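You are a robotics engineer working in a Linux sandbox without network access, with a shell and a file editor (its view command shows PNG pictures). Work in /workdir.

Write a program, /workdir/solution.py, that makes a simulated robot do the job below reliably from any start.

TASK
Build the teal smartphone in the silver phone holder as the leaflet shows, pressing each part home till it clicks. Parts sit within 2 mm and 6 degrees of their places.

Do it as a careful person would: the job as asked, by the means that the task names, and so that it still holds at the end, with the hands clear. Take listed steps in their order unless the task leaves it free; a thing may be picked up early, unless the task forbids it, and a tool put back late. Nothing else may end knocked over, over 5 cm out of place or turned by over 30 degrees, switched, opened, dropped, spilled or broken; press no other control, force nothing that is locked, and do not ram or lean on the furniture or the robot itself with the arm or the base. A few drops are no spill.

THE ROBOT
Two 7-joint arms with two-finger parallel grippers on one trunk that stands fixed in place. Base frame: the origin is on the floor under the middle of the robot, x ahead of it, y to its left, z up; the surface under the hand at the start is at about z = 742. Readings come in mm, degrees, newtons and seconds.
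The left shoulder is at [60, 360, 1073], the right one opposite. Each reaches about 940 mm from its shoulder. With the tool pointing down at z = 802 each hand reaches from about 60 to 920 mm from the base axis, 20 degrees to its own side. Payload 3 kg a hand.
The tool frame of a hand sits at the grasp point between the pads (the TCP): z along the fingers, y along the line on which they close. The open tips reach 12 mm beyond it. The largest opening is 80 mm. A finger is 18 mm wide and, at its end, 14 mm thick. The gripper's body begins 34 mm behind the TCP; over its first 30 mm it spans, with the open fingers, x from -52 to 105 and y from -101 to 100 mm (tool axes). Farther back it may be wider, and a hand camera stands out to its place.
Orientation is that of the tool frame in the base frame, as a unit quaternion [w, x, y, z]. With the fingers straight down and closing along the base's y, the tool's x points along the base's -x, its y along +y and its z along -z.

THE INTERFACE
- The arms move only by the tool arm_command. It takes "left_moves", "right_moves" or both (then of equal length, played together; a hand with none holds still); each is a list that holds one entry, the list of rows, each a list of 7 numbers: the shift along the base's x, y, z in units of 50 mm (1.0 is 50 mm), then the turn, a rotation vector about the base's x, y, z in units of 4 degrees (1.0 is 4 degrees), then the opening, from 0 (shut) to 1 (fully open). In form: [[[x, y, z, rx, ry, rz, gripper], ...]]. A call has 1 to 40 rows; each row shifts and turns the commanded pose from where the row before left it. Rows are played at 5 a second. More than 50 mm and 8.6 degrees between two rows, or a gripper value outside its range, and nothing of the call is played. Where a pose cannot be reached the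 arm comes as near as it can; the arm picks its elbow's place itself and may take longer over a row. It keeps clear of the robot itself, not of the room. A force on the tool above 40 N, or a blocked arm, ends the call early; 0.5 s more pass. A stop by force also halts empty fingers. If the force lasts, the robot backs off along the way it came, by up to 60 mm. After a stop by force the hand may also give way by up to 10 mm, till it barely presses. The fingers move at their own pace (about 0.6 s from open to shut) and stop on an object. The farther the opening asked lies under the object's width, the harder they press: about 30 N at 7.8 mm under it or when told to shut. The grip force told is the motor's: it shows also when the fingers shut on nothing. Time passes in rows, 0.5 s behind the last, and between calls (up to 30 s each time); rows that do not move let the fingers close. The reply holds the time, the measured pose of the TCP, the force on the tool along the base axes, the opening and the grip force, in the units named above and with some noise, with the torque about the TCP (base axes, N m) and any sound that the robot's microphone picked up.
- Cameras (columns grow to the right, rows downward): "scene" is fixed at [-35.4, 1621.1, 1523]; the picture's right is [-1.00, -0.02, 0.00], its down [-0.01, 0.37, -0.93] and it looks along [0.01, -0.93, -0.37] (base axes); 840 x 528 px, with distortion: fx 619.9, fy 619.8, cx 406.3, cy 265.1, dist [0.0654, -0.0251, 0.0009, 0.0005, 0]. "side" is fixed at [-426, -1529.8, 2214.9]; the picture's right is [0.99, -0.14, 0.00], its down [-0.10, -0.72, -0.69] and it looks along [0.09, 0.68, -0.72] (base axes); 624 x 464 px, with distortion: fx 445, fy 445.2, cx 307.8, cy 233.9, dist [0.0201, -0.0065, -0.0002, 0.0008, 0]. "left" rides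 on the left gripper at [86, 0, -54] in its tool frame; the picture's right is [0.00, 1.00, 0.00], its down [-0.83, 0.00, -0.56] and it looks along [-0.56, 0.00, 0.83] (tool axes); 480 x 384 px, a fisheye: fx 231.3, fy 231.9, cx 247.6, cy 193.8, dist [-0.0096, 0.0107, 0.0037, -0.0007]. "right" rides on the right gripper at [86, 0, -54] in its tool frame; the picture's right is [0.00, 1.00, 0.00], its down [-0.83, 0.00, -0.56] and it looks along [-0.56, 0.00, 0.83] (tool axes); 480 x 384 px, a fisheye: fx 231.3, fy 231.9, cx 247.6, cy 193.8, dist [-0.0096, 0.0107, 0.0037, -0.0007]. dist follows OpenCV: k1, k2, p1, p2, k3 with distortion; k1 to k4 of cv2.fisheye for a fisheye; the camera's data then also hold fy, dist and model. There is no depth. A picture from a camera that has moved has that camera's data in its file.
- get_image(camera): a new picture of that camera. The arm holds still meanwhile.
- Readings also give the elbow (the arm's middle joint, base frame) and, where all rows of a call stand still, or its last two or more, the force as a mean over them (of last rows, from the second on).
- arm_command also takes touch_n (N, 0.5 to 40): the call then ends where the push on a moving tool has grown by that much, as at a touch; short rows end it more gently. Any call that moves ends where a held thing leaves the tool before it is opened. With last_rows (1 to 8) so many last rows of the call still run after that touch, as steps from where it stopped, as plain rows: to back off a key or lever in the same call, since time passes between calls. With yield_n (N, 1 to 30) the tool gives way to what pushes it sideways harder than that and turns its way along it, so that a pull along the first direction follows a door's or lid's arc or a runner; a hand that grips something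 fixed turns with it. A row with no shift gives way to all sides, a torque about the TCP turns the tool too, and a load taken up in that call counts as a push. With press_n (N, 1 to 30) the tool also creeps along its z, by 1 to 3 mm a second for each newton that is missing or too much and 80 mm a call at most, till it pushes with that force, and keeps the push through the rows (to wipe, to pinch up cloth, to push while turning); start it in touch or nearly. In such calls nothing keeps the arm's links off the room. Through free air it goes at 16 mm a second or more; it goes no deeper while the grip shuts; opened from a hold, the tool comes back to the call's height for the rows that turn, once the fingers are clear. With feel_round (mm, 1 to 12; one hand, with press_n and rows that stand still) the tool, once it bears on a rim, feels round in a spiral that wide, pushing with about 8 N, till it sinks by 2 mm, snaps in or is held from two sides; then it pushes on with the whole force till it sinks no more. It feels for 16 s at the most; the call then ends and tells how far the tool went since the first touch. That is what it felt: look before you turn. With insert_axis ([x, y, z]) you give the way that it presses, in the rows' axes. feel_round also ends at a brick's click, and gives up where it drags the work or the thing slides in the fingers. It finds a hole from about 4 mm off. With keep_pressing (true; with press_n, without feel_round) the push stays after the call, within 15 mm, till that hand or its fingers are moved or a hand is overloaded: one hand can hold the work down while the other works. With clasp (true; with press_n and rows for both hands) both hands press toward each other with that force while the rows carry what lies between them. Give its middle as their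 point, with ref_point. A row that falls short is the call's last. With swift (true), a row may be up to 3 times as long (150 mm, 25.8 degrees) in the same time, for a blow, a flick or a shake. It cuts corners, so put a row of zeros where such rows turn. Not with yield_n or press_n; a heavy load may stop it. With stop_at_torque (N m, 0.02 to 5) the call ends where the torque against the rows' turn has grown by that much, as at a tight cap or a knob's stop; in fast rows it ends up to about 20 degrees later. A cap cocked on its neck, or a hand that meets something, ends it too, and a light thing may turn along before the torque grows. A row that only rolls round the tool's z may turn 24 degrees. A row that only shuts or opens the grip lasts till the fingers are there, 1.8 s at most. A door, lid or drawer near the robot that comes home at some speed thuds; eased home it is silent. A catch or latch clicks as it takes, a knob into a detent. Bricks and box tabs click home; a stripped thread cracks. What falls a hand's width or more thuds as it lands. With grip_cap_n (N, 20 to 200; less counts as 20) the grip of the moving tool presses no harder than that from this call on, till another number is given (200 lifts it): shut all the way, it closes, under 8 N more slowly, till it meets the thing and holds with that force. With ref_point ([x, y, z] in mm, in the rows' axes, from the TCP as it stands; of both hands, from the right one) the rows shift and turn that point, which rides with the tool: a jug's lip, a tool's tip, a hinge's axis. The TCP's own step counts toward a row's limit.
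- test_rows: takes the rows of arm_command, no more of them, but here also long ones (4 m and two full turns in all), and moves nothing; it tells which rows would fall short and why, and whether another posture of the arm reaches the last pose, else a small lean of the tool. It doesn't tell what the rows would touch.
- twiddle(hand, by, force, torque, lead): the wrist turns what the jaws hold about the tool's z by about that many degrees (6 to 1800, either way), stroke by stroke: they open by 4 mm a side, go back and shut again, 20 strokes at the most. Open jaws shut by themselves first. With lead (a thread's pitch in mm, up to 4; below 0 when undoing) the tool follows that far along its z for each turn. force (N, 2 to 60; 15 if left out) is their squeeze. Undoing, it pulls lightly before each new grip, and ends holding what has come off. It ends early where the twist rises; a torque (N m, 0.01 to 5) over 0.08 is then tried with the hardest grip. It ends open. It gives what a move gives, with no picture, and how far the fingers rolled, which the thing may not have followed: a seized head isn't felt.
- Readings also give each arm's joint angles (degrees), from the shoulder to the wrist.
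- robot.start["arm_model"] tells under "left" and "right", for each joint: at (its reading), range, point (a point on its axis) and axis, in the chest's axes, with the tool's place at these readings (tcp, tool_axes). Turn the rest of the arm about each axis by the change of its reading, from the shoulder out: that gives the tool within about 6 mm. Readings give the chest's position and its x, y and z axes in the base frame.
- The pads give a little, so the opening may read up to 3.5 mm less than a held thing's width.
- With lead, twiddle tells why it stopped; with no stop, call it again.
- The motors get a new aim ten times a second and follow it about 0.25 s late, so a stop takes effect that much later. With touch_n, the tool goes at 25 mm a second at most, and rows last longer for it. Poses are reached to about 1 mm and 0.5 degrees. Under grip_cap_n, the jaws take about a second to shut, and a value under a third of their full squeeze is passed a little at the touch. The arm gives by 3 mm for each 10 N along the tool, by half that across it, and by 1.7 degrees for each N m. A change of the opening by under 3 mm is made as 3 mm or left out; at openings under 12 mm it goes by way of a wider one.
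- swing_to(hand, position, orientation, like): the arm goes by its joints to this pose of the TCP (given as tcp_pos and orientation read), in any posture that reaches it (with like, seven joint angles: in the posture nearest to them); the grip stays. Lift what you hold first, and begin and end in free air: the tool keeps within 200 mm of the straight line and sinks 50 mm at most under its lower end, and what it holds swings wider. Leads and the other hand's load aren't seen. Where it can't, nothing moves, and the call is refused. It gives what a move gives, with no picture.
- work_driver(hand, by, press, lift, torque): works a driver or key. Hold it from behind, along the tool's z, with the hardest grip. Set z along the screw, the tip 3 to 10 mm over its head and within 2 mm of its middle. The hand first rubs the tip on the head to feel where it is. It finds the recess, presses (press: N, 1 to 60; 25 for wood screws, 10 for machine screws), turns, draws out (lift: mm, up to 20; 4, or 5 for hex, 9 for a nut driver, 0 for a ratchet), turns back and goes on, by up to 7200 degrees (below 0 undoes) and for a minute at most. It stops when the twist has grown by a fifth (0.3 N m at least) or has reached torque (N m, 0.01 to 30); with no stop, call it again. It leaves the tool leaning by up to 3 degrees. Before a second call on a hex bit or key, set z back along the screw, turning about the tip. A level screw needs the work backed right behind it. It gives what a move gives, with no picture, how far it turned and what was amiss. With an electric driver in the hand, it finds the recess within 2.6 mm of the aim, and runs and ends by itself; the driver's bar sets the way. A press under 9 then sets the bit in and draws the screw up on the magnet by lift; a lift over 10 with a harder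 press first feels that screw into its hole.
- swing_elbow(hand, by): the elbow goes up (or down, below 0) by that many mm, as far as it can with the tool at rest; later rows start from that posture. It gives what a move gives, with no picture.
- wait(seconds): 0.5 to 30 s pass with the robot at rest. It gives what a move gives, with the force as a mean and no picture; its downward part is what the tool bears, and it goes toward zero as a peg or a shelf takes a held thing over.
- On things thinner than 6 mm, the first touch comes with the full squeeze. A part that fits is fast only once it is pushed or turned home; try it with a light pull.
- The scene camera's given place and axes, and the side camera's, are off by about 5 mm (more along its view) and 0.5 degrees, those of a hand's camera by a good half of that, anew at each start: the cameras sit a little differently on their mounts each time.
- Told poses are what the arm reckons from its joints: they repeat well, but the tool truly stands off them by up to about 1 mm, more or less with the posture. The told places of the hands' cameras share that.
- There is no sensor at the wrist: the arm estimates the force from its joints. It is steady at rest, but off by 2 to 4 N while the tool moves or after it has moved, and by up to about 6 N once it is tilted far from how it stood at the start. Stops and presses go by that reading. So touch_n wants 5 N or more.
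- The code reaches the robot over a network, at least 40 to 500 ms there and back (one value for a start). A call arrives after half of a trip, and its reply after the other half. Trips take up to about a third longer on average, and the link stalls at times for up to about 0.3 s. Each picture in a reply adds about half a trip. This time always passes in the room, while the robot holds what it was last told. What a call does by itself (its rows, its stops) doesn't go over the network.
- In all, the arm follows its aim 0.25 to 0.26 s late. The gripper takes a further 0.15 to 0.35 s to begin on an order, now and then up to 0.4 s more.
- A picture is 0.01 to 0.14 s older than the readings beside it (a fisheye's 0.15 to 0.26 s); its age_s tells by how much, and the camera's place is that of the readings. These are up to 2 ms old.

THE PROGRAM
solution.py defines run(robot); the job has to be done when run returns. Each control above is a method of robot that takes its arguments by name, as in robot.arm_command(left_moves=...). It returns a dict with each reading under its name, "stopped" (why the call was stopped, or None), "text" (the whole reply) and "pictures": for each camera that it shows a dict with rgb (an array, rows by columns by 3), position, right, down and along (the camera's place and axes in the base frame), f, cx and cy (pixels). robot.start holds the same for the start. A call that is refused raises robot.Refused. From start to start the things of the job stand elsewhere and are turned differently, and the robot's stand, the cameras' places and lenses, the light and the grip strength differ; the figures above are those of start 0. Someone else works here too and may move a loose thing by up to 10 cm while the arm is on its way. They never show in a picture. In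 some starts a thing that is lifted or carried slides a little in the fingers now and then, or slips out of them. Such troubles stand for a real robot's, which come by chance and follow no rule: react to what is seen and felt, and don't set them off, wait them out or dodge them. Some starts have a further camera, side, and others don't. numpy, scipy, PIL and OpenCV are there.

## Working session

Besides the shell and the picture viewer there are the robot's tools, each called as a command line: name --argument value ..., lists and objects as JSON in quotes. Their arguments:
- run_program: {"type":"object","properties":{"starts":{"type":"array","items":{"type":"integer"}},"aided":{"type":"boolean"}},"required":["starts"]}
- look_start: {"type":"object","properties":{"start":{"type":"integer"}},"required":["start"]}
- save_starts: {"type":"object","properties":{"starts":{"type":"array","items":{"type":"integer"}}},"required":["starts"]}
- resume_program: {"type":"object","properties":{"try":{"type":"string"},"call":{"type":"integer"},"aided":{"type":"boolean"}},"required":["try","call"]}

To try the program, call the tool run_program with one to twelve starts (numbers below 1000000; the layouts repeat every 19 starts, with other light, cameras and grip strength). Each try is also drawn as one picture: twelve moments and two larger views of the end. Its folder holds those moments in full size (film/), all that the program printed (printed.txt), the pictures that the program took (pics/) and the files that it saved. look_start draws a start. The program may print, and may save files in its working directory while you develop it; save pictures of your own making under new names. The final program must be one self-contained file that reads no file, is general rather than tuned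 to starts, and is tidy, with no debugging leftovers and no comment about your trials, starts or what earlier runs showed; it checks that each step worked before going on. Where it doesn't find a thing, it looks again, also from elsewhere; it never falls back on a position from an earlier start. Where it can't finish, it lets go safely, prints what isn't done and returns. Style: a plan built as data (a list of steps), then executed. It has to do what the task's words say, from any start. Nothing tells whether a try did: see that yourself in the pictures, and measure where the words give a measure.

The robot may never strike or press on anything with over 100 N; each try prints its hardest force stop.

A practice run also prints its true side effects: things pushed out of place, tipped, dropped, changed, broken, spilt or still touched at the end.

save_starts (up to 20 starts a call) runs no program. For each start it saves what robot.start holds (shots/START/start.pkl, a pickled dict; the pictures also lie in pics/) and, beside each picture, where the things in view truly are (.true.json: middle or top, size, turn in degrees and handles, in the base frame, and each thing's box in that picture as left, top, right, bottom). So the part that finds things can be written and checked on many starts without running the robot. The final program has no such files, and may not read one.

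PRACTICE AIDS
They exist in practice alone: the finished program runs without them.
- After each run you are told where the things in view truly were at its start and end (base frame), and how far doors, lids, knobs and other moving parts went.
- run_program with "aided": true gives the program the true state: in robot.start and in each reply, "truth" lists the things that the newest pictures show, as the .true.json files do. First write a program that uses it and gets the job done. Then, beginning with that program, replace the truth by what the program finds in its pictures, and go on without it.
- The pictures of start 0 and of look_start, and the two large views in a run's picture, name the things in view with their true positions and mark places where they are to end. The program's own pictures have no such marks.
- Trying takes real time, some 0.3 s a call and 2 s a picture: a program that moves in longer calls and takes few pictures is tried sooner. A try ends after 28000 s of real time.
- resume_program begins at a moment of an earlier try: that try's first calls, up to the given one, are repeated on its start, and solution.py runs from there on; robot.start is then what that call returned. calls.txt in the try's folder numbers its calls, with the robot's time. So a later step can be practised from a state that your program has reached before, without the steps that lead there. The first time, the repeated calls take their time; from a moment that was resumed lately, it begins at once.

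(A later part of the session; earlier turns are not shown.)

run_program --starts '[1,4,7,10,13,16,18,9]' --aided true

```text
start 1: the program ran to its end; ended at 2197 s after 1461 calls; force stops 1, the hardest at 40 N; side effects: none; picture: runs/021_start1/film.png
truly, at the start (base frame, mm): phone frame middle [404.0, 34.0, 745.0], turned -8.0 degrees; main board middle [581.0, 125.0, 756.0], turned -90.0 degrees; charging board middle [431.0, -217.0, 745.0], turned 0.0 degrees; processor shield middle [654.0, -124.0, 744.0], turned 102.0 degrees; radio shield middle [584.0, -205.0, 744.0], turned 66.0 degrees; earpiece middle [519.0, -387.0, 745.0], turned -147.0 degrees; main camera middle [348.0, -167.0, 745.0], turned 132.0 degrees; wide camera middle [435.0, -289.0, 745.0], turned 69.0 degrees; zoom camera middle [462.0, -328.0, 745.0], turned -179.0 degrees; loudspeaker middle [505.0, -58.0, 745.0], turned 66.0 degrees; vibration unit middle [521.0, -334.0, 744.0], turned 144.0 degrees; headphone port middle [627.0, -248.0, 745.0], turned 112.0 degrees; slim battery middle [582.0, 215.0, 756.0], turned -90.0 degrees; back cover middle [756.0, 180.0, 748.0], turned 20.0 degrees; lens cap middle [556.0, -322.0, 744.0], turned -101.0 degrees; lens cap middle [486.0, -231.0, 744.0], turned 99.0 degrees
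truly, at the end (base frame, mm): phone frame middle [530.0, -129.0, 759.0], turned -90.0 degrees; main board middle [567.0, -129.0, 762.0], turned -90.0 degrees; charging board middle [476.0, -129.0, 762.0], turned -90.0 degrees; processor shield middle [556.0, -114.0, 763.0], turned 89.0 degrees; main camera middle [577.0, -113.0, 764.0], turned -180.0 degrees; wide camera middle [577.0, -129.0, 764.0], turned 1.0 degrees; zoom camera middle [577.0, -145.0, 764.0], turned -90.0 degrees; loudspeaker middle [476.0, -115.0, 764.0], turned 91.0 degrees; slim battery middle [517.0, -129.0, 762.0], turned -90.0 degrees; back cover middle [530.0, -129.0, 765.0], turned -90.0 degrees; lens cap middle [577.0, -129.0, 772.0], turned -70.0 degrees; lens cap middle [486.0, -231.0, 744.0], turned 99.0 degrees; lens cap middle [469.0, -223.0, 744.0], turned 94.0 degrees; fingerprint reader middle [657.0, 39.0, 744.0], turned 65.0 degrees; cleaning caddy middle [385.0, 515.0, 757.0], turned -90.0 degrees; dust brush middle [565.0, 425.0, 793.0], turned -90.0 degrees
wide camera: the right hand was stopped: stopped in row 1 (right hand): the force on the tool passed its limit at 40 N (the readings are from after the stop); the commanded pose is now the measured one; trying again
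lens cap: the fingers did not close on it squarely; trying again
lens cap: the fingers did not close on it squarely; trying again
lens cap: the fingers did not close on it squarely; trying again
lens cap: the fingers did not close on it squarely; trying again
lens cap: the fingers did not close on it squarely; trying again
lens cap: the fingers did not close on it squarely; trying again
lens cap: the fingers did not close on it squarely; trying again
lens cap: the fingers did not close on it squarely; trying again
lens cap: the fingers did not close on it squarely; trying again
lens cap: the fingers did not close on it squarely; trying again
lens cap: the fingers did not close on it squarely; trying again
lens cap: the fingers did not close on it squarely; trying again
lens cap: the fingers did not close on it squarely; trying again
lens cap: the fingers did not close on it squarely; trying again
lens cap: the fingers did not close on it squarely; trying again
lens cap: the fingers did not close on it squarely; trying again
Giving up: the lens cap did not go home
Not fitted: lens cap, lens cap, fingerprint reader
phon:6 char:6 main:6 earp:6 radi:6 proc:8 wide:8 main:6 zoom:6 loud:6 vibr:6 head:8 batt:6 back:6 lens:16 {'snap': 14} t 2196.8 real 1896 cpu 327

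start 4: the program ran to its end; ended at 1724 s after 1185 calls; force stops 1, the hardest at 40 N; side effects: none; picture: runs/021_start4/film.png
truly, at the start (base frame, mm): phone frame middle [369.0, 19.0, 745.0], turned -165.0 degrees; main board middle [620.0, 120.0, 756.0], turned -94.0 degrees; charging board middle [515.0, 16.0, 745.0], turned -177.0 degrees; processor shield middle [434.0, -253.0, 744.0], turned 177.0 degrees; radio shield middle [551.0, -390.0, 744.0], turned 108.0 degrees; earpiece middle [467.0, 27.0, 745.0], turned -111.0 degrees; main camera middle [461.0, -378.0, 745.0], turned 83.0 degrees; wide camera middle [485.0, -214.0, 745.0], turned 137.0 degrees; zoom camera middle [656.0, -74.0, 745.0], turned 7.0 degrees; loudspeaker middle [379.0, -149.0, 745.0], turned 87.0 degrees; vibration unit middle [656.0, -110.0, 744.0], turned 54.0 degrees; headphone port middle [449.0, -337.0, 745.0], turned -52.0 degrees; slim battery middle [626.0, 210.0, 756.0], turned -94.0 degrees; back cover middle [500.0, 157.0, 748.0], turned 2.0 degrees; lens cap middle [572.0, -163.0, 744.0], turned 45.0 degrees; lens cap middle [356.0, -289.0, 744.0], turned 6.0 degrees
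truly, at the end (base frame, mm): phone frame middle [530.0, -80.0, 759.0], turned -90.0 degrees; main board middle [566.0, -80.0, 762.0], turned -90.0 degrees; charging board middle [475.0, -80.0, 762.0], turned -90.0 degrees; zoom camera middle [576.0, -96.0, 764.0], turned 89.0 degrees; slim battery middle [516.0, -80.0, 762.0], turned -89.0 degrees; back cover middle [530.0, -80.0, 765.0], turned -90.0 degrees; lens cap middle [576.0, -80.0, 772.0], turned 44.0 degrees; lens cap middle [576.0, -64.0, 772.0], turned 7.0 degrees; lens cap middle [328.0, -445.0, 742.0], turned 72.0 degrees; fingerprint reader middle [590.0, -334.0, 744.0], turned -104.0 degrees; cleaning caddy middle [385.0, 565.0, 757.0], turned -90.0 degrees; dust brush middle [565.0, 475.0, 793.0], turned -90.0 degrees; swab tube middle [567.0, 535.0, 784.0], turned -90.0 degrees; spray cap middle [570.0, 600.0, 756.0], turned -90.0 degrees; screen cleaner bottle middle [570.0, 665.0, 791.0], turned -90.0 degrees
vibration unit: the right hand was stopped: stopped in row 1 (right hand): the force on the tool passed its limit at 40 N (the readings are from after the stop); the commanded pose is now the measured one; trying again
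lens cap: the right hand fell short of its aim; trying again
lens cap: the right hand fell short of its aim; trying again
lens cap: the right hand fell short of its aim; trying again
lens cap: the right hand fell short of its aim; trying again
lens cap: the right hand fell short of its aim; trying again
lens cap: the right hand fell short of its aim; trying again
lens cap: the right hand fell short of its aim; trying again
lens cap: the right hand fell short of its aim; trying again
lens cap: the right hand fell short of its aim; trying again
lens cap: the right hand fell short of its aim; trying again
lens cap: the right hand fell short of its aim; trying again
lens cap: the right hand fell short of its aim; trying again
lens cap: the right hand fell short of its aim; trying again
lens cap: the right hand fell short of its aim; trying again
Giving up: the lens cap did not go home
Not fitted: lens cap, fingerprint reader
phon:6 char:6 main:6 earp:6 radi:6 proc:6 wide:6 main:6 zoom:6 loud:6 vibr:10 head:6 batt:6 back:6 lens:6 lens:6 {'snap': 15} t 1723.4 real 1361 cpu 216

start 7: the program ran to its end; ended at 2216 s after 1428 calls; force stops 1, the hardest at 40 N; side effects: none; picture: runs/021_start7/film.png
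truly, at the start (base frame, mm): phone frame middle [426.0, 109.0, 745.0], turned -80.0 degrees; main board middle [557.0, 242.0, 756.0], turned -90.0 degrees; charging board middle [452.0, 198.0, 745.0], turned -92.0 degrees; processor shield middle [449.0, -107.0, 744.0], turned -120.0 degrees; radio shield middle [436.0, -198.0, 744.0], turned 102.0 degrees; earpiece middle [557.0, -155.0, 745.0], turned -178.0 degrees; main camera middle [450.0, -332.0, 745.0], turned -115.0 degrees; wide camera middle [395.0, -192.0, 745.0], turned 0.0 degrees; zoom camera middle [407.0, -79.0, 745.0], turned -149.0 degrees; loudspeaker middle [530.0, -243.0, 745.0], turned 153.0 degrees; vibration unit middle [415.0, -377.0, 744.0], turned 129.0 degrees; headphone port middle [524.0, -134.0, 745.0], turned -178.0 degrees; slim battery middle [557.0, 332.0, 756.0], turned -90.0 degrees; back cover middle [461.0, 321.0, 748.0], turned -160.0 degrees; lens cap middle [582.0, -196.0, 744.0], turned -35.0 degrees; lens cap middle [343.0, -134.0, 744.0], turned -101.0 degrees
truly, at the end (base frame, mm): phone frame middle [530.0, -29.0, 759.0], turned -90.0 degrees; main board middle [566.0, -29.0, 762.0], turned -90.0 degrees; charging board middle [475.0, -29.0, 762.0], turned -90.0 degrees; main camera middle [577.0, -13.0, 764.0], turned -89.0 degrees; wide camera middle [577.0, -29.0, 764.0], turned 90.0 degrees; zoom camera middle [577.0, -45.0, 764.0], turned -89.0 degrees; slim battery middle [516.0, -29.0, 762.0], turned -90.0 degrees; back cover middle [530.0, -29.0, 765.0], turned -90.0 degrees; lens cap middle [577.0, -30.0, 772.0], turned -53.0 degrees; lens cap middle [577.0, -14.0, 772.0], turned -146.0 degrees; lens cap middle [577.0, -46.0, 772.0], turned 19.0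 degrees; fingerprint reader middle [546.0, -30.0, 772.0], turned 102.0 degrees; dust brush middle [565.0, 525.0, 793.0], turned -90.0 degrees; cleaning caddy middle [385.0, 615.0, 757.0], turned -90.0 degrees; swab tube middle [567.0, 585.0, 784.0], turned -90.0 degrees; spray cap middle [570.0, 650.0, 756.0], turned -90.0 degrees
loudspeaker: the fingers did not close on it squarely; trying again
battery: the left hand was stopped: stopped in row 1 (left hand): the held thing left the tool; the commanded pose is now the measured one; trying again
lens cap: the left hand was stopped: stopped in row 1 (left hand): the force on the tool passed its limit at 40 N (the readings are from after the stop); the commanded pose is now the measured one; trying again
The phone is built.
phon:6 char:6 main:6 earp:10 radi:6 proc:6 wide:6 main:6 zoom:6 loud:14 vibr:6 head:6 batt:13 back:6 lens:14 lens:8 lens:6 fing:6 {'snap': 17} t 2215.8 real 1859 cpu 265

start 10: the program ran to its end; ended at 1842 s after 1304 calls; force stops 1, the hardest at 40 N; side effects: none; picture: runs/021_start10/film.png
truly, at the start (base frame, mm): phone frame middle [450.0, 143.0, 745.0], turned -95.0 degrees; main board middle [592.0, 194.0, 756.0], turned -87.0 degrees; charging board middle [413.0, -117.0, 745.0], turned -63.0 degrees; processor shield middle [376.0, -267.0, 744.0], turned -3.0 degrees; radio shield middle [437.0, -243.0, 744.0], turned 42.0 degrees; earpiece middle [518.0, 51.0, 745.0], turned 30.0 degrees; main camera middle [566.0, -181.0, 745.0], turned -102.0 degrees; wide camera middle [514.0, -120.0, 745.0], turned 69.0 degrees; zoom camera middle [559.0, -149.0, 745.0], turned -79.0 degrees; loudspeaker middle [532.0, -316.0, 745.0], turned -59.0 degrees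; vibration unit middle [591.0, -148.0, 744.0], turned -151.0 degrees; headphone port middle [330.0, -300.0, 744.0], turned 115.0 degrees; slim battery middle [587.0, 284.0, 756.0], turned -87.0 degrees; back cover middle [493.0, 302.0, 748.0], turned -3.0 degrees; lens cap middle [357.0, -126.0, 744.0], turned -171.0 degrees; lens cap middle [370.0, -35.0, 744.0], turned 160.0 degrees
truly, at the end (base frame, mm): phone frame middle [530.0, -30.0, 759.0], turned -90.0 degrees; main board middle [566.0, -30.0, 762.0], turned -90.0 degrees; charging board middle [475.0, -29.0, 762.0], turned -90.0 degrees; main camera middle [576.0, -14.0, 764.0], turned -90.0 degrees; zoom camera middle [576.0, -46.0, 764.0], turned -90.0 degrees; loudspeaker middle [475.0, -15.0, 764.0], turned -90.0 degrees; slim battery middle [516.0, -29.0, 762.0], turned -90.0 degrees; back cover middle [530.0, -30.0, 765.0], turned -90.0 degrees; lens cap middle [576.0, -30.0, 772.0], turned -138.0 degrees; lens cap middle [576.0, -46.0, 772.0], turned 162.0 degrees; lens cap middle [576.0, -14.0, 772.0], turned 75.0 degrees; fingerprint reader middle [546.0, -30.0, 772.0], turned -100.0 degrees; dust brush middle [565.0, 525.0, 793.0], turned -90.0 degrees; cleaning caddy middle [385.0, 615.0, 757.0], turned -90.0 degrees; swab tube middle [567.0, 585.0, 784.0], turned -90.0 degrees; spray cap middle [570.0, 650.0, 756.0], turned -90.0 degrees
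headphone port: the right hand was stopped: stopped in row 1 (right hand): the force on the tool passed its limit at 40 N (the readings are from after the stop); the commanded pose is now the measured one; trying again
The phone is built.
phon:12 char:6 main:6 earp:6 radi:6 proc:6 wide:6 main:6 zoom:6 loud:6 vibr:6 head:10 batt:6 back:6 lens:6 lens:6 lens:6 fing:6 {'snap': 17} t 1842.0 real 1458 cpu 222

start 13: the program ran to its end; ended at 1028 s after 610 calls; force stops 0; side effects: none; picture: runs/021_start13/film.png
truly, at the start (base frame, mm): phone frame middle [399.0, 156.0, 745.0], turned -159.0 degrees; main board middle [627.0, 279.0, 756.0], turned -95.0 degrees; charging board middle [606.0, 98.0, 745.0], turned -152.0 degrees; processor shield middle [565.0, -62.0, 744.0], turned 165.0 degrees; radio shield middle [365.0, -31.0, 744.0], turned 109.0 degrees; earpiece middle [492.0, -241.0, 745.0], turned 50.0 degrees; main camera middle [538.0, -143.0, 745.0], turned 129.0 degrees; wide camera middle [381.0, -337.0, 745.0], turned -176.0 degrees; zoom camera middle [486.0, 108.0, 745.0], turned -96.0 degrees; loudspeaker middle [379.0, 6.0, 745.0], turned 133.0 degrees; vibration unit middle [579.0, -235.0, 744.0], turned 127.0 degrees; headphone port middle [515.0, 145.0, 745.0], turned -169.0 degrees; slim battery middle [634.0, 368.0, 756.0], turned -95.0 degrees; back cover middle [404.0, 326.0, 748.0], turned 154.0 degrees; lens cap middle [625.0, -202.0, 744.0], turned -158.0 degrees; lens cap middle [548.0, -319.0, 744.0], turned -49.0 degrees
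truly, at the end (base frame, mm): phone frame middle [530.0, 20.0, 759.0], turned -90.0 degrees; main board middle [566.0, 20.0, 762.0], turned -90.0 degrees; charging board middle [475.0, 20.0, 762.0], turned -90.0 degrees; main camera middle [538.0, -143.0, 745.0], turned 129.0 degrees; wide camera middle [381.0, -337.0, 745.0], turned -176.0 degrees; vibration unit middle [579.0, -235.0, 744.0], turned 127.0 degrees; slim battery middle [634.0, 368.0, 756.0], turned -95.0 degrees; back cover middle [404.0, 326.0, 748.0], turned 154.0 degrees; lens cap middle [548.0, -319.0, 744.0], turned -49.0 degrees; lens cap middle [444.0, -200.0, 744.0], turned 160.0 degrees; fingerprint reader middle [447.0, -83.0, 744.0], turned -67.0 degrees
wide camera: the left hand fell short of its aim; trying again
wide camera: the left hand fell short of its aim; trying again
wide camera: the left hand fell short of its aim; trying again
wide camera: the left hand fell short of its aim; trying again
wide camera: the left hand fell short of its aim; trying again
wide camera: the left hand fell short of its aim; trying again
wide camera: the left hand fell short of its aim; trying again
wide camera: the left hand fell short of its aim; trying again
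wide camera: the left hand fell short of its aim; trying again
wide camera: the left hand fell short of its aim; trying again
wide camera: the left hand fell short of its aim; trying again
wide camera: the left hand fell short of its aim; trying again
wide camera: the left hand fell short of its aim; trying again
wide camera: the left hand fell short of its aim; trying again
the left hand fell short of its aim; trying again
the left hand fell short of its aim; trying again
the left hand fell short of its aim; trying again
Giving up: could not finish
Not fitted: wide camera, main camera, zoom camera, loudspeaker, vibration unit, headphone port, battery, back cover, lens cap, lens cap, lens cap, fingerprint reader
phon:6 char:10 main:6 earp:6 radi:6 proc:6 {'snap': 5} t 1028.1 real 872 cpu 176

start 16: the program ran to its end; ended at 2490 s after 1687 calls; force stops 0; side effects: none; picture: runs/021_start16/film.png
truly, at the start (base frame, mm): phone frame middle [487.0, -38.0, 745.0], turned 72.0 degrees; main board middle [638.0, -32.0, 756.0], turned -80.0 degrees; charging board middle [654.0, -252.0, 745.0], turned -169.0 degrees; processor shield middle [411.0, -208.0, 744.0], turned -140.0 degrees; radio shield middle [441.0, -497.0, 744.0], turned -1.0 degrees; earpiece middle [673.0, -397.0, 745.0], turned -145.0 degrees; main camera middle [669.0, -505.0, 745.0], turned 7.0 degrees; wide camera middle [532.0, -483.0, 745.0], turned -75.0 degrees; zoom camera middle [637.0, -366.0, 745.0], turned -129.0 degrees; loudspeaker middle [489.0, -349.0, 745.0], turned 110.0 degrees; vibration unit middle [569.0, -257.0, 744.0], turned 96.0 degrees; headphone port middle [563.0, -111.0, 745.0], turned 114.0 degrees; slim battery middle [623.0, 57.0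, 756.0], turned -80.0 degrees; back cover middle [472.0, 159.0, 748.0], turned 18.0 degrees; lens cap middle [535.0, -390.0, 744.0], turned -149.0 degrees; lens cap middle [593.0, -298.0, 744.0], turned -138.0 degrees
truly, at the end (base frame, mm): phone frame middle [530.0, -180.0, 759.0], turned -90.0 degrees; main board middle [566.0, -180.0, 762.0], turned -89.0 degrees; charging board middle [475.0, -180.0, 762.0], turned -89.0 degrees; processor shield middle [556.0, -164.0, 763.0], turned -89.0 degrees; earpiece middle [593.0, -180.0, 762.0], turned -88.0 degrees; zoom camera middle [577.0, -196.0, 764.0], turned -89.0 degrees; loudspeaker middle [475.0, -165.0, 764.0], turned 92.0 degrees; vibration unit middle [475.0, -189.0, 763.0], turned 90.0 degrees; headphone port middle [476.0, -200.0, 763.0], turned 90.0 degrees; slim battery middle [516.0, -180.0, 762.0], turned -90.0 degrees; back cover middle [530.0, -180.0, 765.0], turned -90.0 degrees; lens cap middle [577.0, -180.0, 772.0], turned -147.0 degrees; lens cap middle [614.0, -317.0, 744.0], turned -137.0 degrees; lens cap middle [360.0, -208.0, 744.0], turned 22.0 degrees; fingerprint reader middle [590.0, -365.0, 744.0], turned 70.0 degrees; cleaning caddy middle [385.0, 465.0, 757.0], turned -90.0 degrees
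charging board: the right hand was stopped: stopped in row 12 (right hand): the held thing left the tool; the commanded pose is now the measured one; trying again
radio shield: the right hand was stopped: stopped in row 9 (right hand): the held thing left the tool; the commanded pose is now the measured one; trying again
processor shield: the right hand was stopped: stopped in row 2 (right hand): the held thing left the tool; the commanded pose is now the measured one; trying again
vibration unit: the fingers did not close on it squarely; trying again
headphone port: the fingers did not close on it squarely; trying again
headphone port: the fingers did not close on it squarely; trying again
headphone port: the fingers did not close on it squarely; trying again
lens cap: the right hand was stopped: stopped in row 5 (right hand): the held thing left the tool; the commanded pose is now the measured one; trying again
lens cap: the fingers did not close on it squarely; trying again
lens cap: the fingers did not close on it squarely; trying again
lens cap: the fingers did not close on it squarely; trying again
lens cap: the fingers did not close on it squarely; trying again
lens cap: the fingers did not close on it squarely; trying again
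lens cap: the fingers did not close on it squarely; trying again
lens cap: the fingers did not close on it squarely; trying again
lens cap: the fingers did not close on it squarely; trying again
lens cap: the fingers did not close on it squarely; trying again
lens cap: the fingers did not close on it squarely; trying again
lens cap: the fingers did not close on it squarely; trying again
lens cap: the fingers did not close on it squarely; trying again
lens cap: the fingers did not close on it squarely; trying again
Giving up: the lens cap did not go home
Not fitted: lens cap, lens cap, fingerprint reader
phon:6 char:15 main:6 earp:6 radi:13 proc:16 wide:6 main:6 zoom:6 loud:6 vibr:22 head:26 batt:6 back:6 lens:6 {'snap': 14, 'thud': 1} t 2490.1 real 2325 cpu 441

start 18: the program ran to its end; ended at 2530 s after 1572 calls; force stops 0; side effects: none; picture: runs/021_start18/film.png
truly, at the start (base frame, mm): phone frame middle [474.0, 35.0, 745.0], turned 97.0 degrees; main board middle [588.0, 120.0, 756.0], turned -93.0 degrees; charging board middle [484.0, 206.0, 756.0], turned 51.0 degrees; processor shield middle [656.0, -102.0, 744.0], turned 109.0 degrees; radio shield middle [643.0, -137.0, 744.0], turned 82.0 degrees; earpiece middle [529.0, -317.0, 745.0], turned -45.0 degrees; main camera middle [509.0, -193.0, 745.0], turned 20.0 degrees; wide camera middle [450.0, -197.0, 745.0], turned -150.0 degrees; zoom camera middle [370.0, 94.0, 745.0], turned 137.0 degrees; loudspeaker middle [542.0, -464.0, 745.0], turned -8.0 degrees; vibration unit middle [555.0, -364.0, 744.0], turned -158.0 degrees; headphone port middle [346.0, -158.0, 745.0], turned 63.0 degrees; slim battery middle [593.0, 209.0, 756.0], turned -93.0 degrees; back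 cover middle [429.0, 186.0, 748.0], turned -68.0 degrees; lens cap middle [400.0, -124.0, 744.0], turned 75.0 degrees; lens cap middle [401.0, -184.0, 744.0], turned -94.0 degrees
truly, at the end (base frame, mm): phone frame middle [530.0, -80.0, 759.0], turned -90.0 degrees; main board middle [567.0, -80.0, 762.0], turned -90.0 degrees; charging board middle [476.0, -80.0, 762.0], turned -90.0 degrees; zoom camera middle [577.0, -96.0, 764.0], turned 90.0 degrees; slim battery middle [517.0, -80.0, 762.0], turned -90.0 degrees; back cover middle [530.0, -80.0, 765.0], turned -90.0 degrees; lens cap middle [577.0, -64.0, 772.0], turned 75.0 degrees; lens cap middle [577.0, -80.0, 772.0], turned -83.0 degrees; fingerprint reader middle [528.0, -253.0, 744.0], turned -55.0 degrees; cleaning caddy middle [385.0, 565.0, 757.0], turned -90.0 degrees; dust brush middle [565.0, 475.0, 793.0], turned -90.0 degrees; swab tube middle [567.0, 535.0, 784.0], turned -90.0 degrees; spray cap middle [570.0, 600.0, 756.0], turned -90.0 degrees; screen cleaner bottle middle [570.0, 665.0, 791.0], turned -90.0 degrees
zoom camera: the right hand was stopped: stopped in row 2 (right hand): the held thing left the tool; the commanded pose is now the measured one; trying again
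lens cap: the right hand was stopped: stopped in row 17 (right hand): the held thing left the tool; the commanded pose is now the measured one; trying again
lens cap: the fingers did not close on it squarely; trying again
lens cap: the fingers did not close on it squarely; trying again
lens cap: the fingers did not close on it squarely; trying again
lens cap: the fingers did not close on it squarely; trying again
lens cap: the fingers did not close on it squarely; trying again
lens cap: the fingers did not close on it squarely; trying again
lens cap: the fingers did not close on it squarely; trying again
lens cap: the fingers did not close on it squarely; trying again
lens cap: the fingers did not close on it squarely; trying again
lens cap: the fingers did not close on it squarely; trying again
lens cap: the fingers did not close on it squarely; trying again
lens cap: the fingers did not close on it squarely; trying again
lens cap: the fingers did not close on it squarely; trying again
Giving up: the lens cap did not go home
Not fitted: lens cap, fingerprint reader
phon:6 char:8 main:6 earp:6 radi:8 proc:8 wide:6 main:6 zoom:19 loud:6 vibr:6 head:6 batt:6 back:6 lens:6 lens:6 {'snap': 15} t 2530.1 real 2137 cpu 342

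start 9: the program ran to its end; ended at 1809 s after 1324 calls; force stops 0; side effects: none; picture: runs/021_start9/film.png
truly, at the start (base frame, mm): phone frame middle [617.0, 386.0, 745.0], turned -81.0 degrees; main board middle [763.0, 223.0, 756.0], turned -104.0 degrees; charging board middle [576.0, 298.0, 755.0], turned -63.0 degrees; radio shield middle [656.0, -110.0, 744.0], turned 144.0 degrees; earpiece middle [552.0, -77.0, 745.0], turned -44.0 degrees; main camera middle [561.0, -17.0, 745.0], turned 14.0 degrees; zoom camera middle [509.0, -290.0, 745.0], turned 164.0 degrees; loudspeaker middle [541.0, -213.0, 745.0], turned 163.0 degrees; slim battery middle [784.0, 310.0, 756.0], turned -104.0 degrees; back cover middle [585.0, 268.0, 748.0], turned -115.0 degrees; lens cap middle [575.0, 186.0, 744.0], turned -172.0 degrees; lens cap middle [536.0, 28.0, 744.0], turned -7.0 degrees; fingerprint reader middle [632.0, -178.0, 744.0], turned 0.0 degrees; board rest middle [763.0, 223.0, 747.0], turned -104.0 degrees
truly, at the end (base frame, mm): phone frame middle [680.0, 20.0, 759.0], turned -90.0 degrees; main board middle [716.0, 20.0, 762.0], turned -90.0 degrees; charging board middle [625.0, 20.0, 762.0], turned -90.0 degrees; slim battery middle [666.0, 20.0, 762.0], turned -90.0 degrees; back cover middle [680.0, 20.0, 765.0], turned -90.0 degrees; lens cap middle [726.0, 36.0, 772.0], turned 52.0 degrees; lens cap middle [726.0, 4.0, 772.0], turned 161.0 degrees; lens cap middle [726.0, 20.0, 772.0], turned 2.0 degrees; fingerprint reader middle [696.0, 20.0, 772.0], turned -22.0 degrees; cleaning caddy middle [535.0, 665.0, 757.0], turned -90.0 degrees; dust brush middle [715.0, 575.0, 793.0], turned -90.0 degrees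; swab tube middle [717.0, 635.0, 784.0], turned -90.0 degrees; spray cap middle [720.0, 700.0, 756.0], turned -90.0 degrees
The phone is built.
phon:6 char:6 main:6 earp:6 radi:6 proc:6 wide:6 main:6 zoom:6 loud:6 vibr:6 head:8 batt:6 back:6 lens:6 lens:8 lens:6 fing:6 {'snap': 17} t 1808.5 real 1376 cpu 207
```

```bash
cd /workdir; for s in 1 4 7 10; do echo "## $s"; grep -B3 -A4 'move.*40 N' runs/021_start$s/events.txt | cut -c1-200; done; echo; echo '## 1'; awk '/== lens/{f=1} f' runs/021_start1/events.txt | head -48| cut -c1-200
```

```text
## 1
69    sink 5.6/-0 4.6/1 4.5/4 4.4/6 4.2/11 3.1/14snap xy [0.9 0. ] F [ 0. -1.]
69 == wide camera t 758.0 real 655 n 462
71   measure right wide c > wide camera True [0.07, 1.45, 0.0] [436.1, -288.7, 742.0, 69.0, 0.0] ([435.0, -289.0], 742.0, 69.0, 0)
71   ! move the right hand was stopped: stopped in row 1 (right hand): the force on the tool passed its limit at 40 N (the readings are from after the stop); the commanded pose is now the measured one
71   ! sink the right hand was stopped: stopped in row 1 (right hand): the force on the tool passed its limit at 40 N (the readings are from after the stop); the commanded pose is now the measured one
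71   ! grasp the right hand was stopped: stopped in row 1 (right hand): the force on the tool passed its limit at 40 N (the readings are from after the stop); the commanded pose is now the measured on
73   gather [('lens c', 518.0, -239.0, 1.68)]
73   measure right wide c > wide camera True [0.0, 1.66, 0.0] [435.7, -288.7, 742.0, 68.7, 0.0] ([435.0, -289.0], 742.0, 69.0, 0)
## 4
93    sink 10.8/-1 9.4/-2 8.5/-1 7.1/-2 6.2/-1 4.6/-0 4.1/0 3.9/2 3.8/7 xy [0.8 0.3] F [-1.  0.]
93   put down [510.0, -200.6, 786.5, 19.3, 0.2]
95   measure right vibrat > vibration unit True [1.61, 0.1, 0.0] [516.4, -197.6, 742.0, 48.9, 0.0] ([516.0, -198.0], 742.0, 50.0, 0)
95   ! move the right hand was stopped: stopped in row 1 (right hand): the force on the tool passed its limit at 40 N (the readings are from after the stop); the commanded pose is now the measured one
95   ! sink the right hand was stopped: stopped in row 1 (right hand): the force on the tool passed its limit at 40 N (the readings are from after the stop); the commanded pose is now the measured one
95   ! grasp the right hand was stopped: stopped in row 1 (right hand): the force on the tool passed its limit at 40 N (the readings are from after the stop); the commanded pose is now the measured on
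97   measure right vibrat > vibration unit True [1.76, -0.04, 0.0] [516.3, -197.5, 742.0, 48.7, 0.0] ([516.0, -198.0], 742.0, 50.0, 0)
97    sink 10.6/0 9.2/0 8.3/1 7.4/0 5.7/-0 4.8/0 4.0/3 4.0/5 xy [0.2 0. ] F [-2.  2.]
## 7
134 == lens cap t 1686.4 real 1269 n 964
136   measure left lens c > lens cap True [0.28, 1.7, 0.0] [582.6, -195.7, 742.0, -1.8, 0.0] ([582.0, -196.0], 742.0, -35.0, 0)
136    sink 8.7/-1 7.7/-1 6.4/-1 5.1/-1 4.0/-1 3.9/1 3.9/3 3.9/5 xy [ 0.3 -0.1] F [-1.  0.]
136   ! move the left hand was stopped: stopped in row 1 (left hand): the force on the tool passed its limit at 40 N (the readings are from after the stop); the commanded pose is now the measured one
136   ! set_fingers the left hand was stopped: stopped in row 1 (left hand): the force on the tool passed its limit at 40 N (the readings are from after the stop); the commanded pose is now the measur
136   ! grasp the left hand was stopped: stopped in row 1 (left hand): the force on the tool passed its limit at 40 N (the readings are from after the stop); the commanded pose is now the measured one
138   gather [('lens c', 568.0, -201.0, 1.11)]
138   measure left lens c > lens cap False [-8.39, -4.33, -19.84] [580.9, -197.8, 742.3, 2.9, 0.0] ([566.0, -201.0], 742.0, -69.0, 0)
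## 10
105    sink 11.1/-0 10.0/-0 9.0/0 7.2/0 6.1/1 4.4/1 3.9/-1 3.6/3 3.6/8 xy [-0.1 -0.2] F [-3.  1.]
105   put down [390.5, -268.5, 787.6, 15.5, 0.0]
107   measure right headph > headphone port True [1.71, -0.18, 0.0] [388.6, -268.7, 742.0, 105.2, 0.0] ([389.0, -270.0], 742.0, 105.0, 0)
107   ! move the right hand was stopped: stopped in row 1 (right hand): the force on the tool passed its limit at 40 N (the readings are from after the stop); the commanded pose is now the measured on
107   ! sink the right hand was stopped: stopped in row 1 (right hand): the force on the tool passed its limit at 40 N (the readings are from after the stop); the commanded pose is now the measured on
107   ! grasp the right hand was stopped: stopped in row 1 (right hand): the force on the tool passed its limit at 40 N (the readings are from after the stop); the commanded pose is now the measured o
109   measure right headph > headphone port True [1.7, 0.07, 0.0] [388.7, -268.9, 742.0, 106.0, 0.0] ([389.0, -270.0], 742.0, 105.0, 0)
109    sink 10.1/1 9.3/0 8.4/0 7.4/-0 5.7/0 4.8/0 3.8/2 3.8/8 xy [0.2 0.1] F [1. 2.]

## 1
121 == lens cap t 1513.0 real 1163 n 964
123   measure right lens c > lens cap True [0.35, 1.68, 0.0] [517.0, -239.7, 742.0, -11.1, 0.0] ([516.0, -241.0], 742.0, -32.0, 0)
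123    sink 7.1/-0 6.2/-0 4.9/-0 4.9/2 4.8/6 xy [0.6 0.6] F [-0.  0.]
123   ! grasp the fingers did not close on it squarely
125   measure right lens c > lens cap True [-3.86, 1.65, 0.0] [518.9, -244.1, 742.0, 12.8, 0.0] ([518.0, -245.0], 742.0, -8.0, 0)
125    sink 7.7/0 6.1/0 5.6/1 4.7/3 4.6/7 xy [-0.5 -0.1] F [-2. -1.]
125   ! grasp the fingers did not close on it squarely
127   gather [('lens c', 470.0, -222.0, 1.24)]
127   measure right lens c > lens cap False [-6.39, -3.32, -30.86] [518.6, -243.3, 742.4, 18.6, 0.0] ([486.0, -231.0], 742.0, 99.0, 0)
131   gather [('earpie', 749.0, 284.0, 0.56)]
131   seek lens cap False [([556.0, -322.0], 742.0, -101.0, 0), ([486.0, -231.0], 742.0, 99.0, 0), ([469.0, -223.0], 742.0, 94.0, 0)]
133   measure right lens c > lens cap True [0.32, 1.69, 0.0] [557.2, -321.7, 742.0, -13.0, 0.0] ([556.0, -322.0], 742.0, -101.0, 0)
133    sink 9.0/-0 8.0/0 6.9/0 6.1/0 4.5/1 4.4/3 4.4/7 xy [0.5 0.5] F [1. 2.]
133   pick lens cap cost 0.0 hold [0.0, 0.0, 1.3, 60.0, 0.0] seatyaw 165 12 20.0 w 10.5
135    phone [ 0.11 -0.47  0.02] [-0.28  0.55  0.03]
135    sink 3.4/-0 2.6/-0 1.4/-0 0.8/1 0.6/2 0.5/4 0.5/4 0.6/6 xy [-0.2  0.4] F [ 0. -2.]
137    phone [ 0.29 -0.12  0.04] [-0.31  0.58  0.05]
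137   measure right lens c > lens cap True [0.0, 1.62, 0.17] ('SEAT', [-0.3, -0.1, 2.3, 96.2, 0.1], 'off 0.27') ([577.0, -129.0], 771.0, -74.0, 0)
137   press [0.0, -0.0, 3.8, 180.0, 0.0] 0
137    sink 5.7/0 5.6/3 5.5/5 5.2/10 4.9/13 4.0/16snap xy [0.2 0.1] F [-2. -1.]
137 == lens cap t 1721.9 real 1342 n 1073
139   measure right lens c > radio shield False [-4.78, -6.64, -6.92] [514.7, -241.0, 742.9, 156.9, 0.0] 
143   seek lens cap [577.8, -129.7, 771.0, 19.0, 0.2] [([576.0, -130.0], 770.0, -74.0, 0), ([486.0, -231.0], 742.0, 99.0, 0), ([469.0, -223.0], 742.0, 94.0, 0)]
145    phone [-0.17 -0.27  0.04] [-0.38  0.47  0.07]
145   measure right lens c > lens cap True [0.58, 1.59, 0.9] [577.6, -129.3, 771.0, 8.4, 0.2] ([576.0, -130.0], 770.0, -74.0, 0)
145    sink 0.1/-0 xy [ 0.4 -0.3] F [0. 0.]
145   ! grasp the fingers did not close on it squarely
147    phone [ 0.29  0.32 -0.03] [-0.18  0.31  0.06]
147   measure right lens c > lens cap True [0.9, 1.68, 0.96] [577.9, -128.9, 770.9, 1.9, 0.2] ([577.0, -129.0], 770.0, -73.0, 0)
147    sink 0.1/0 xy [-0.2  0. ] F [ 0. -0.]
147   ! grasp the fingers did not close on it squarely
149    phone [0.04 0.06 0.02] [ 0.04  0.25 -0.01]
149   measure right lens c > lens cap True [0.96, 1.7, 1.13] [578.2, -129.0, 770.7, -8.3, 0.2] ([577.0, -129.0], 770.0, -73.0, 0)
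149    sink 0.7/0 -0.4/-1 xy [ 0.2 -0.2] F [0. 0.]
149   ! grasp the fingers did not close on it squarely
151    phone [-0.43  0.07  0.02] [0.12 0.23 0.03]
151   measure right lens c > lens cap True [1.13, 1.77, 1.0] [577.8, -128.8, 771.0, -9.2, 0.2] ([577.0, -129.0], 770.0, -72.0, 0)
151    sink 1.3/0 -0.5/0 xy [-0.5  0.7] F [0. 0.]
151   ! grasp the fingers did not close on it squarely
153    phone [ 0.26 -0.13  0.01] [ 0.27  0.18 -0.01]
153   measure right lens c > lens cap True [1.0, 1.73, 0.97] [578.1, -129.1, 771.1, -18.7, 0.2] ([577.0, -130.0], 770.0, -72.0, 0)
153    sink 0.5/0 0.4/0 -0.5/0 xy [0.1 0.8] F [-0.  0.]
153   ! grasp the fingers did not close on it squarely
155    phone [-0.24  0.05  0.04] [0.32 0.04 0.05]
155   measure right lens c > lens cap True [0.97, 1.75, 1.07] [578.0, -129.1, 771.0, -19.2, 0.2] ([577.0, -130.0], 770.0, -72.0, 0)
155    sink 0.5/0 -0.4/0 xy [ 0.2 -0.2] F [-1. -0.]
155   ! grasp the fingers did not close on it squarely
157    phone [ 0.13  0.05 -0.04] [ 0.25  0.39 -0.02]
```

```bash
cd /workdir; echo '## 4'; tail -n 60 runs/021_start4/events.txt | grep -A10 '== lens' | cut -c1-200; echo '## 13'; grep -B5 -A8 '== wide' runs/021_start13/events.txt | cut -c1-200;  echo '## 18'; grep -A24 'row 17' runs/021_start18/events.txt | cut -c1-200; grep -h datum runs/021*/events.txt | tr '\n' ' '
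```

```text
## 4
119 == lens cap t 1494.3 real 1174 n 914
121   measure left lens c > lens cap True [0.26, 1.49, 0.0] [573.2, -162.3, 742.0, -29.0, 0.0] ([572.0, -163.0], 742.0, 45.0, 0)
121    sink 8.2/2 7.6/1 7.1/1 5.2/1 3.8/1 3.8/2 3.7/5 3.6/9 xy [0.5 0.2] F [-2.  2.]
121   pick lens cap cost 0.7 hold [0.0, 0.0, 1.3, -60.0, 0.0] seatyaw 0 12 20.0 w 10.5
123    phone [ 0.6   0.46 -0.19] [-0.33 -0.19 -0.09]
123    sink 4.2/-1 2.9/-0 2.1/-0 0.8/0 0.2/3 xy [ 0.3 -0.2] F [-0.  0.]
125    phone [ 0.02 -0.37  0.06] [-0.26 -0.26 -0.14]
125   measure left lens c > lens cap True [-11.97, 1.57, 0.07] ('SEAT', [-0.1, 0.1, 2.7, 61.5, 0.5], 'off 0.12') ([577.0, -80.0], 771.0, 44.0, 0)
125   press [0.0, 0.0, 3.8, 0.0, 0.0] 0
125    sink 5.4/-0 5.0/1 4.9/4 4.8/6 4.6/9 4.4/13 3.2/16snap xy [ 0.4 -0.1] F [-3.  4.]
125 == lens cap t 1578.6 real 1247 n 967
127   measure left lens c > lens cap True [0.11, 1.75, 0.0] [357.6, -288.5, 742.0, -12.4, 0.0] ([356.0, -289.0], 742.0, 6.0, 0)
127    sink 9.0/-0 8.3/-1 6.7/-0 5.8/1 4.6/0 3.8/1 3.8/3 3.7/6 xy [-0.3 -0.1] F [-1.  2.]
127   pick lens cap cost 0.7 hold [-0.3, 1.0, 1.3, -75.0, 0.0] seatyaw 0 12 20.0 w 10.2
129    phone [-0.48  0.2   0.17] [-0.22 -0.56  0.02]
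129    sink 3.6/0 2.6/1 1.6/1 0.6/1 -0.1/1 xy [ 0.1 -0.3] F [-1.  3.]
131    phone [ 0.26  0.27 -0.12] [-0.06 -0.46 -0.32]
131   measure left lens c > lens cap True [0.0, 1.59, 0.12] ('SEAT', [-0.5, 0.1, 2.6, 80.3, 0.1], 'off 0.50') ([577.0, -64.0], 771.0, 7.0, 0)
131   press [-1.5, 0.0, 3.8, -0.0, 0.0] 0
131    sink 5.7/0 4.9/2 4.9/3 4.8/5 4.6/8 4.3/12 3.1/12snap xy [0.3 0. ] F [0. 2.]
131 == lens cap t 1667.8 real 1319 n 1024
131   ! move the right hand fell short of its aim
131   ! move the right hand fell short of its aim
131   ! move the right hand fell short of its aim
131   ! move the right hand fell short of its aim
131   ! move the right hand fell short of its aim
131   ! move the right hand fell short of its aim
131   ! move the right hand fell short of its aim
131   ! move the right hand fell short of its aim
131   ! move the right hand fell short of its aim
131   ! move the right hand fell short of its aim
## 13
69    sink 4.0/2 2.5/3 1.6/1 0.8/2 -0.2/2 xy [0.3 0.9] F [2. 3.]
71    phone [ 0.09  0.04 -0.15] [ 0.1  -0.27  0.02]
71   measure left proces > processor shield True [1.56, 0.77, 0.37] ('SEAT', [-0.2, 0.3, 1.6, 0.3, 0.2], 'off 0.30') ([556.0, 35.0], 762.0, 90.0, 0)
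71   press [0.0, 0.0, 4.1, 0.0, 0.0] 0
71    sink 4.8/1 4.2/1 3.9/6 3.9/7 3.7/11 2.9/13snap xy [-0.1 -0.3] F [-2. -0.]
71 == wide camera t 775.5 real 676 n 440
73   measure left wide c > wide camera True [-0.06, 1.78, 0.0] [379.4, -338.4, 742.0, 3.9, 0.0] ([381.0, -337.0], 742.0, -176.0, 0)
73   ! move the left hand fell short of its aim
73   ! grasp the left hand fell short of its aim
75   measure left wide c > wide camera True [-4.81, 1.75, 0.0] [379.8, -338.1, 742.0, 4.1, 0.0] ([381.0, -337.0], 742.0, -176.0, 0)
75   ! move the left hand fell short of its aim
75   ! grasp the left hand fell short of its aim
77   measure left wide c > wide camera True [-4.66, 1.74, 0.0] [379.3, -338.4, 742.0, 4.5, 0.0] ([381.0, -337.0], 742.0, -176.0, 0)
77   ! move the left hand fell short of its aim
## 18
149   ! move the right hand was stopped: stopped in row 17 (right hand): the held thing left the tool; the commanded pose is now the measured one
149   ! lay the right hand was stopped: stopped in row 17 (right hand): the held thing left the tool; the commanded pose is now the measured one
153   gather [('lens c', 634.0, -172.0, 1.52)]
153   seek lens cap [577.6, -64.5, 770.8, 11.8, 0.2] [([576.0, -64.0], 770.0, 81.0, 0), ([576.0, -80.0], 770.0, -82.0, 0), ([632.0, -171.0], 742.0, 1.0, 0)]
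155    phone [-0.79  0.46  0.18] [-0.45 -0.13  0.16]
155   measure right lens c > lens cap True [0.56, 1.59, 0.66] [576.9, -64.4, 771.1, -3.6, 0.2] ([576.0, -64.0], 770.0, 81.0, 0)
155    sink 0.9/0 0.5/0 -0.5/-1 xy [0.2 0.2] F [-0. -0.]
155   ! grasp the fingers did not close on it squarely
157    phone [ 0.15  0.05 -0.18] [-0.22  0.19 -0.2 ]
157   measure right lens c > lens cap True [-5.16, 1.7, 0.84] [577.8, -64.5, 771.1, 1.7, 0.2] ([577.0, -64.0], 770.0, 79.0, 0)
157    sink 1.1/0 0.4/1 -0.8/0 xy [-0.1  0.2] F [ 0. -1.]
157   ! grasp the fingers did not close on it squarely
159    phone [ 0.08 -0.21  0.1 ] [-0.01  0.13 -0.19]
159   measure right lens c > lens cap True [-2.45, 1.7, 0.92] [578.0, -64.7, 771.1, 9.4, 0.2] ([577.0, -64.0], 770.0, 79.0, 0)
159    sink 1.3/0 0.4/0 -1.0/1 xy [-0.1  0.2] F [0. 1.]
159   ! grasp the fingers did not close on it squarely
161    phone [-0.14 -0.13  0.02] [-0.25  0.08 -0.13]
161   measure right lens c > lens cap True [-2.01, 1.69, 0.86] [577.5, -64.9, 771.2, 32.7, 0.2] ([577.0, -64.0], 770.0, 81.0, 0)
161    sink 0.9/1 -0.3/1 xy [ 0.6 -0.3] F [-1. -1.]
161   ! grasp the fingers did not close on it squarely
163    phone [ 0.22  0.17 -0.05] [-0.1   0.19 -0.23]
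163   measure right lens c > lens cap True [-3.16, 1.69, 0.86] [578.0, -64.7, 771.2, 37.3, 0.2] ([577.0, -64.0], 770.0, 80.0, 0)
163    sink 1.1/0 -0.0/1 xy [-0.1  0.1] F [0. 0.]
163   ! grasp the fingers did not close on it squarely
165    phone [-0.18 -0.06  0.02] [-0.42  0.28 -0.33]
165   measure right lens c > lens cap True [-1.07, 1.73, 0.98] [577.4, -64.7, 771.1, 41.0, 0.2] ([577.0, -64.0], 770.0, 79.0, 0)
10 datum left 0.1 16 datum right -0.3 10 datum left -0.3 16 datum right -0.3 10 datum left -0.1 16 datum right -0.4 10 datum left -0.1 16 datum right 1.1 10 datum left 0.0 16 datum right -0.1 10 datum left 0.0 16 datum right -0.5 10 datum left -0.1 16 datum right -0.1 10 datum left -0.6 16 datum right -1.3 
```

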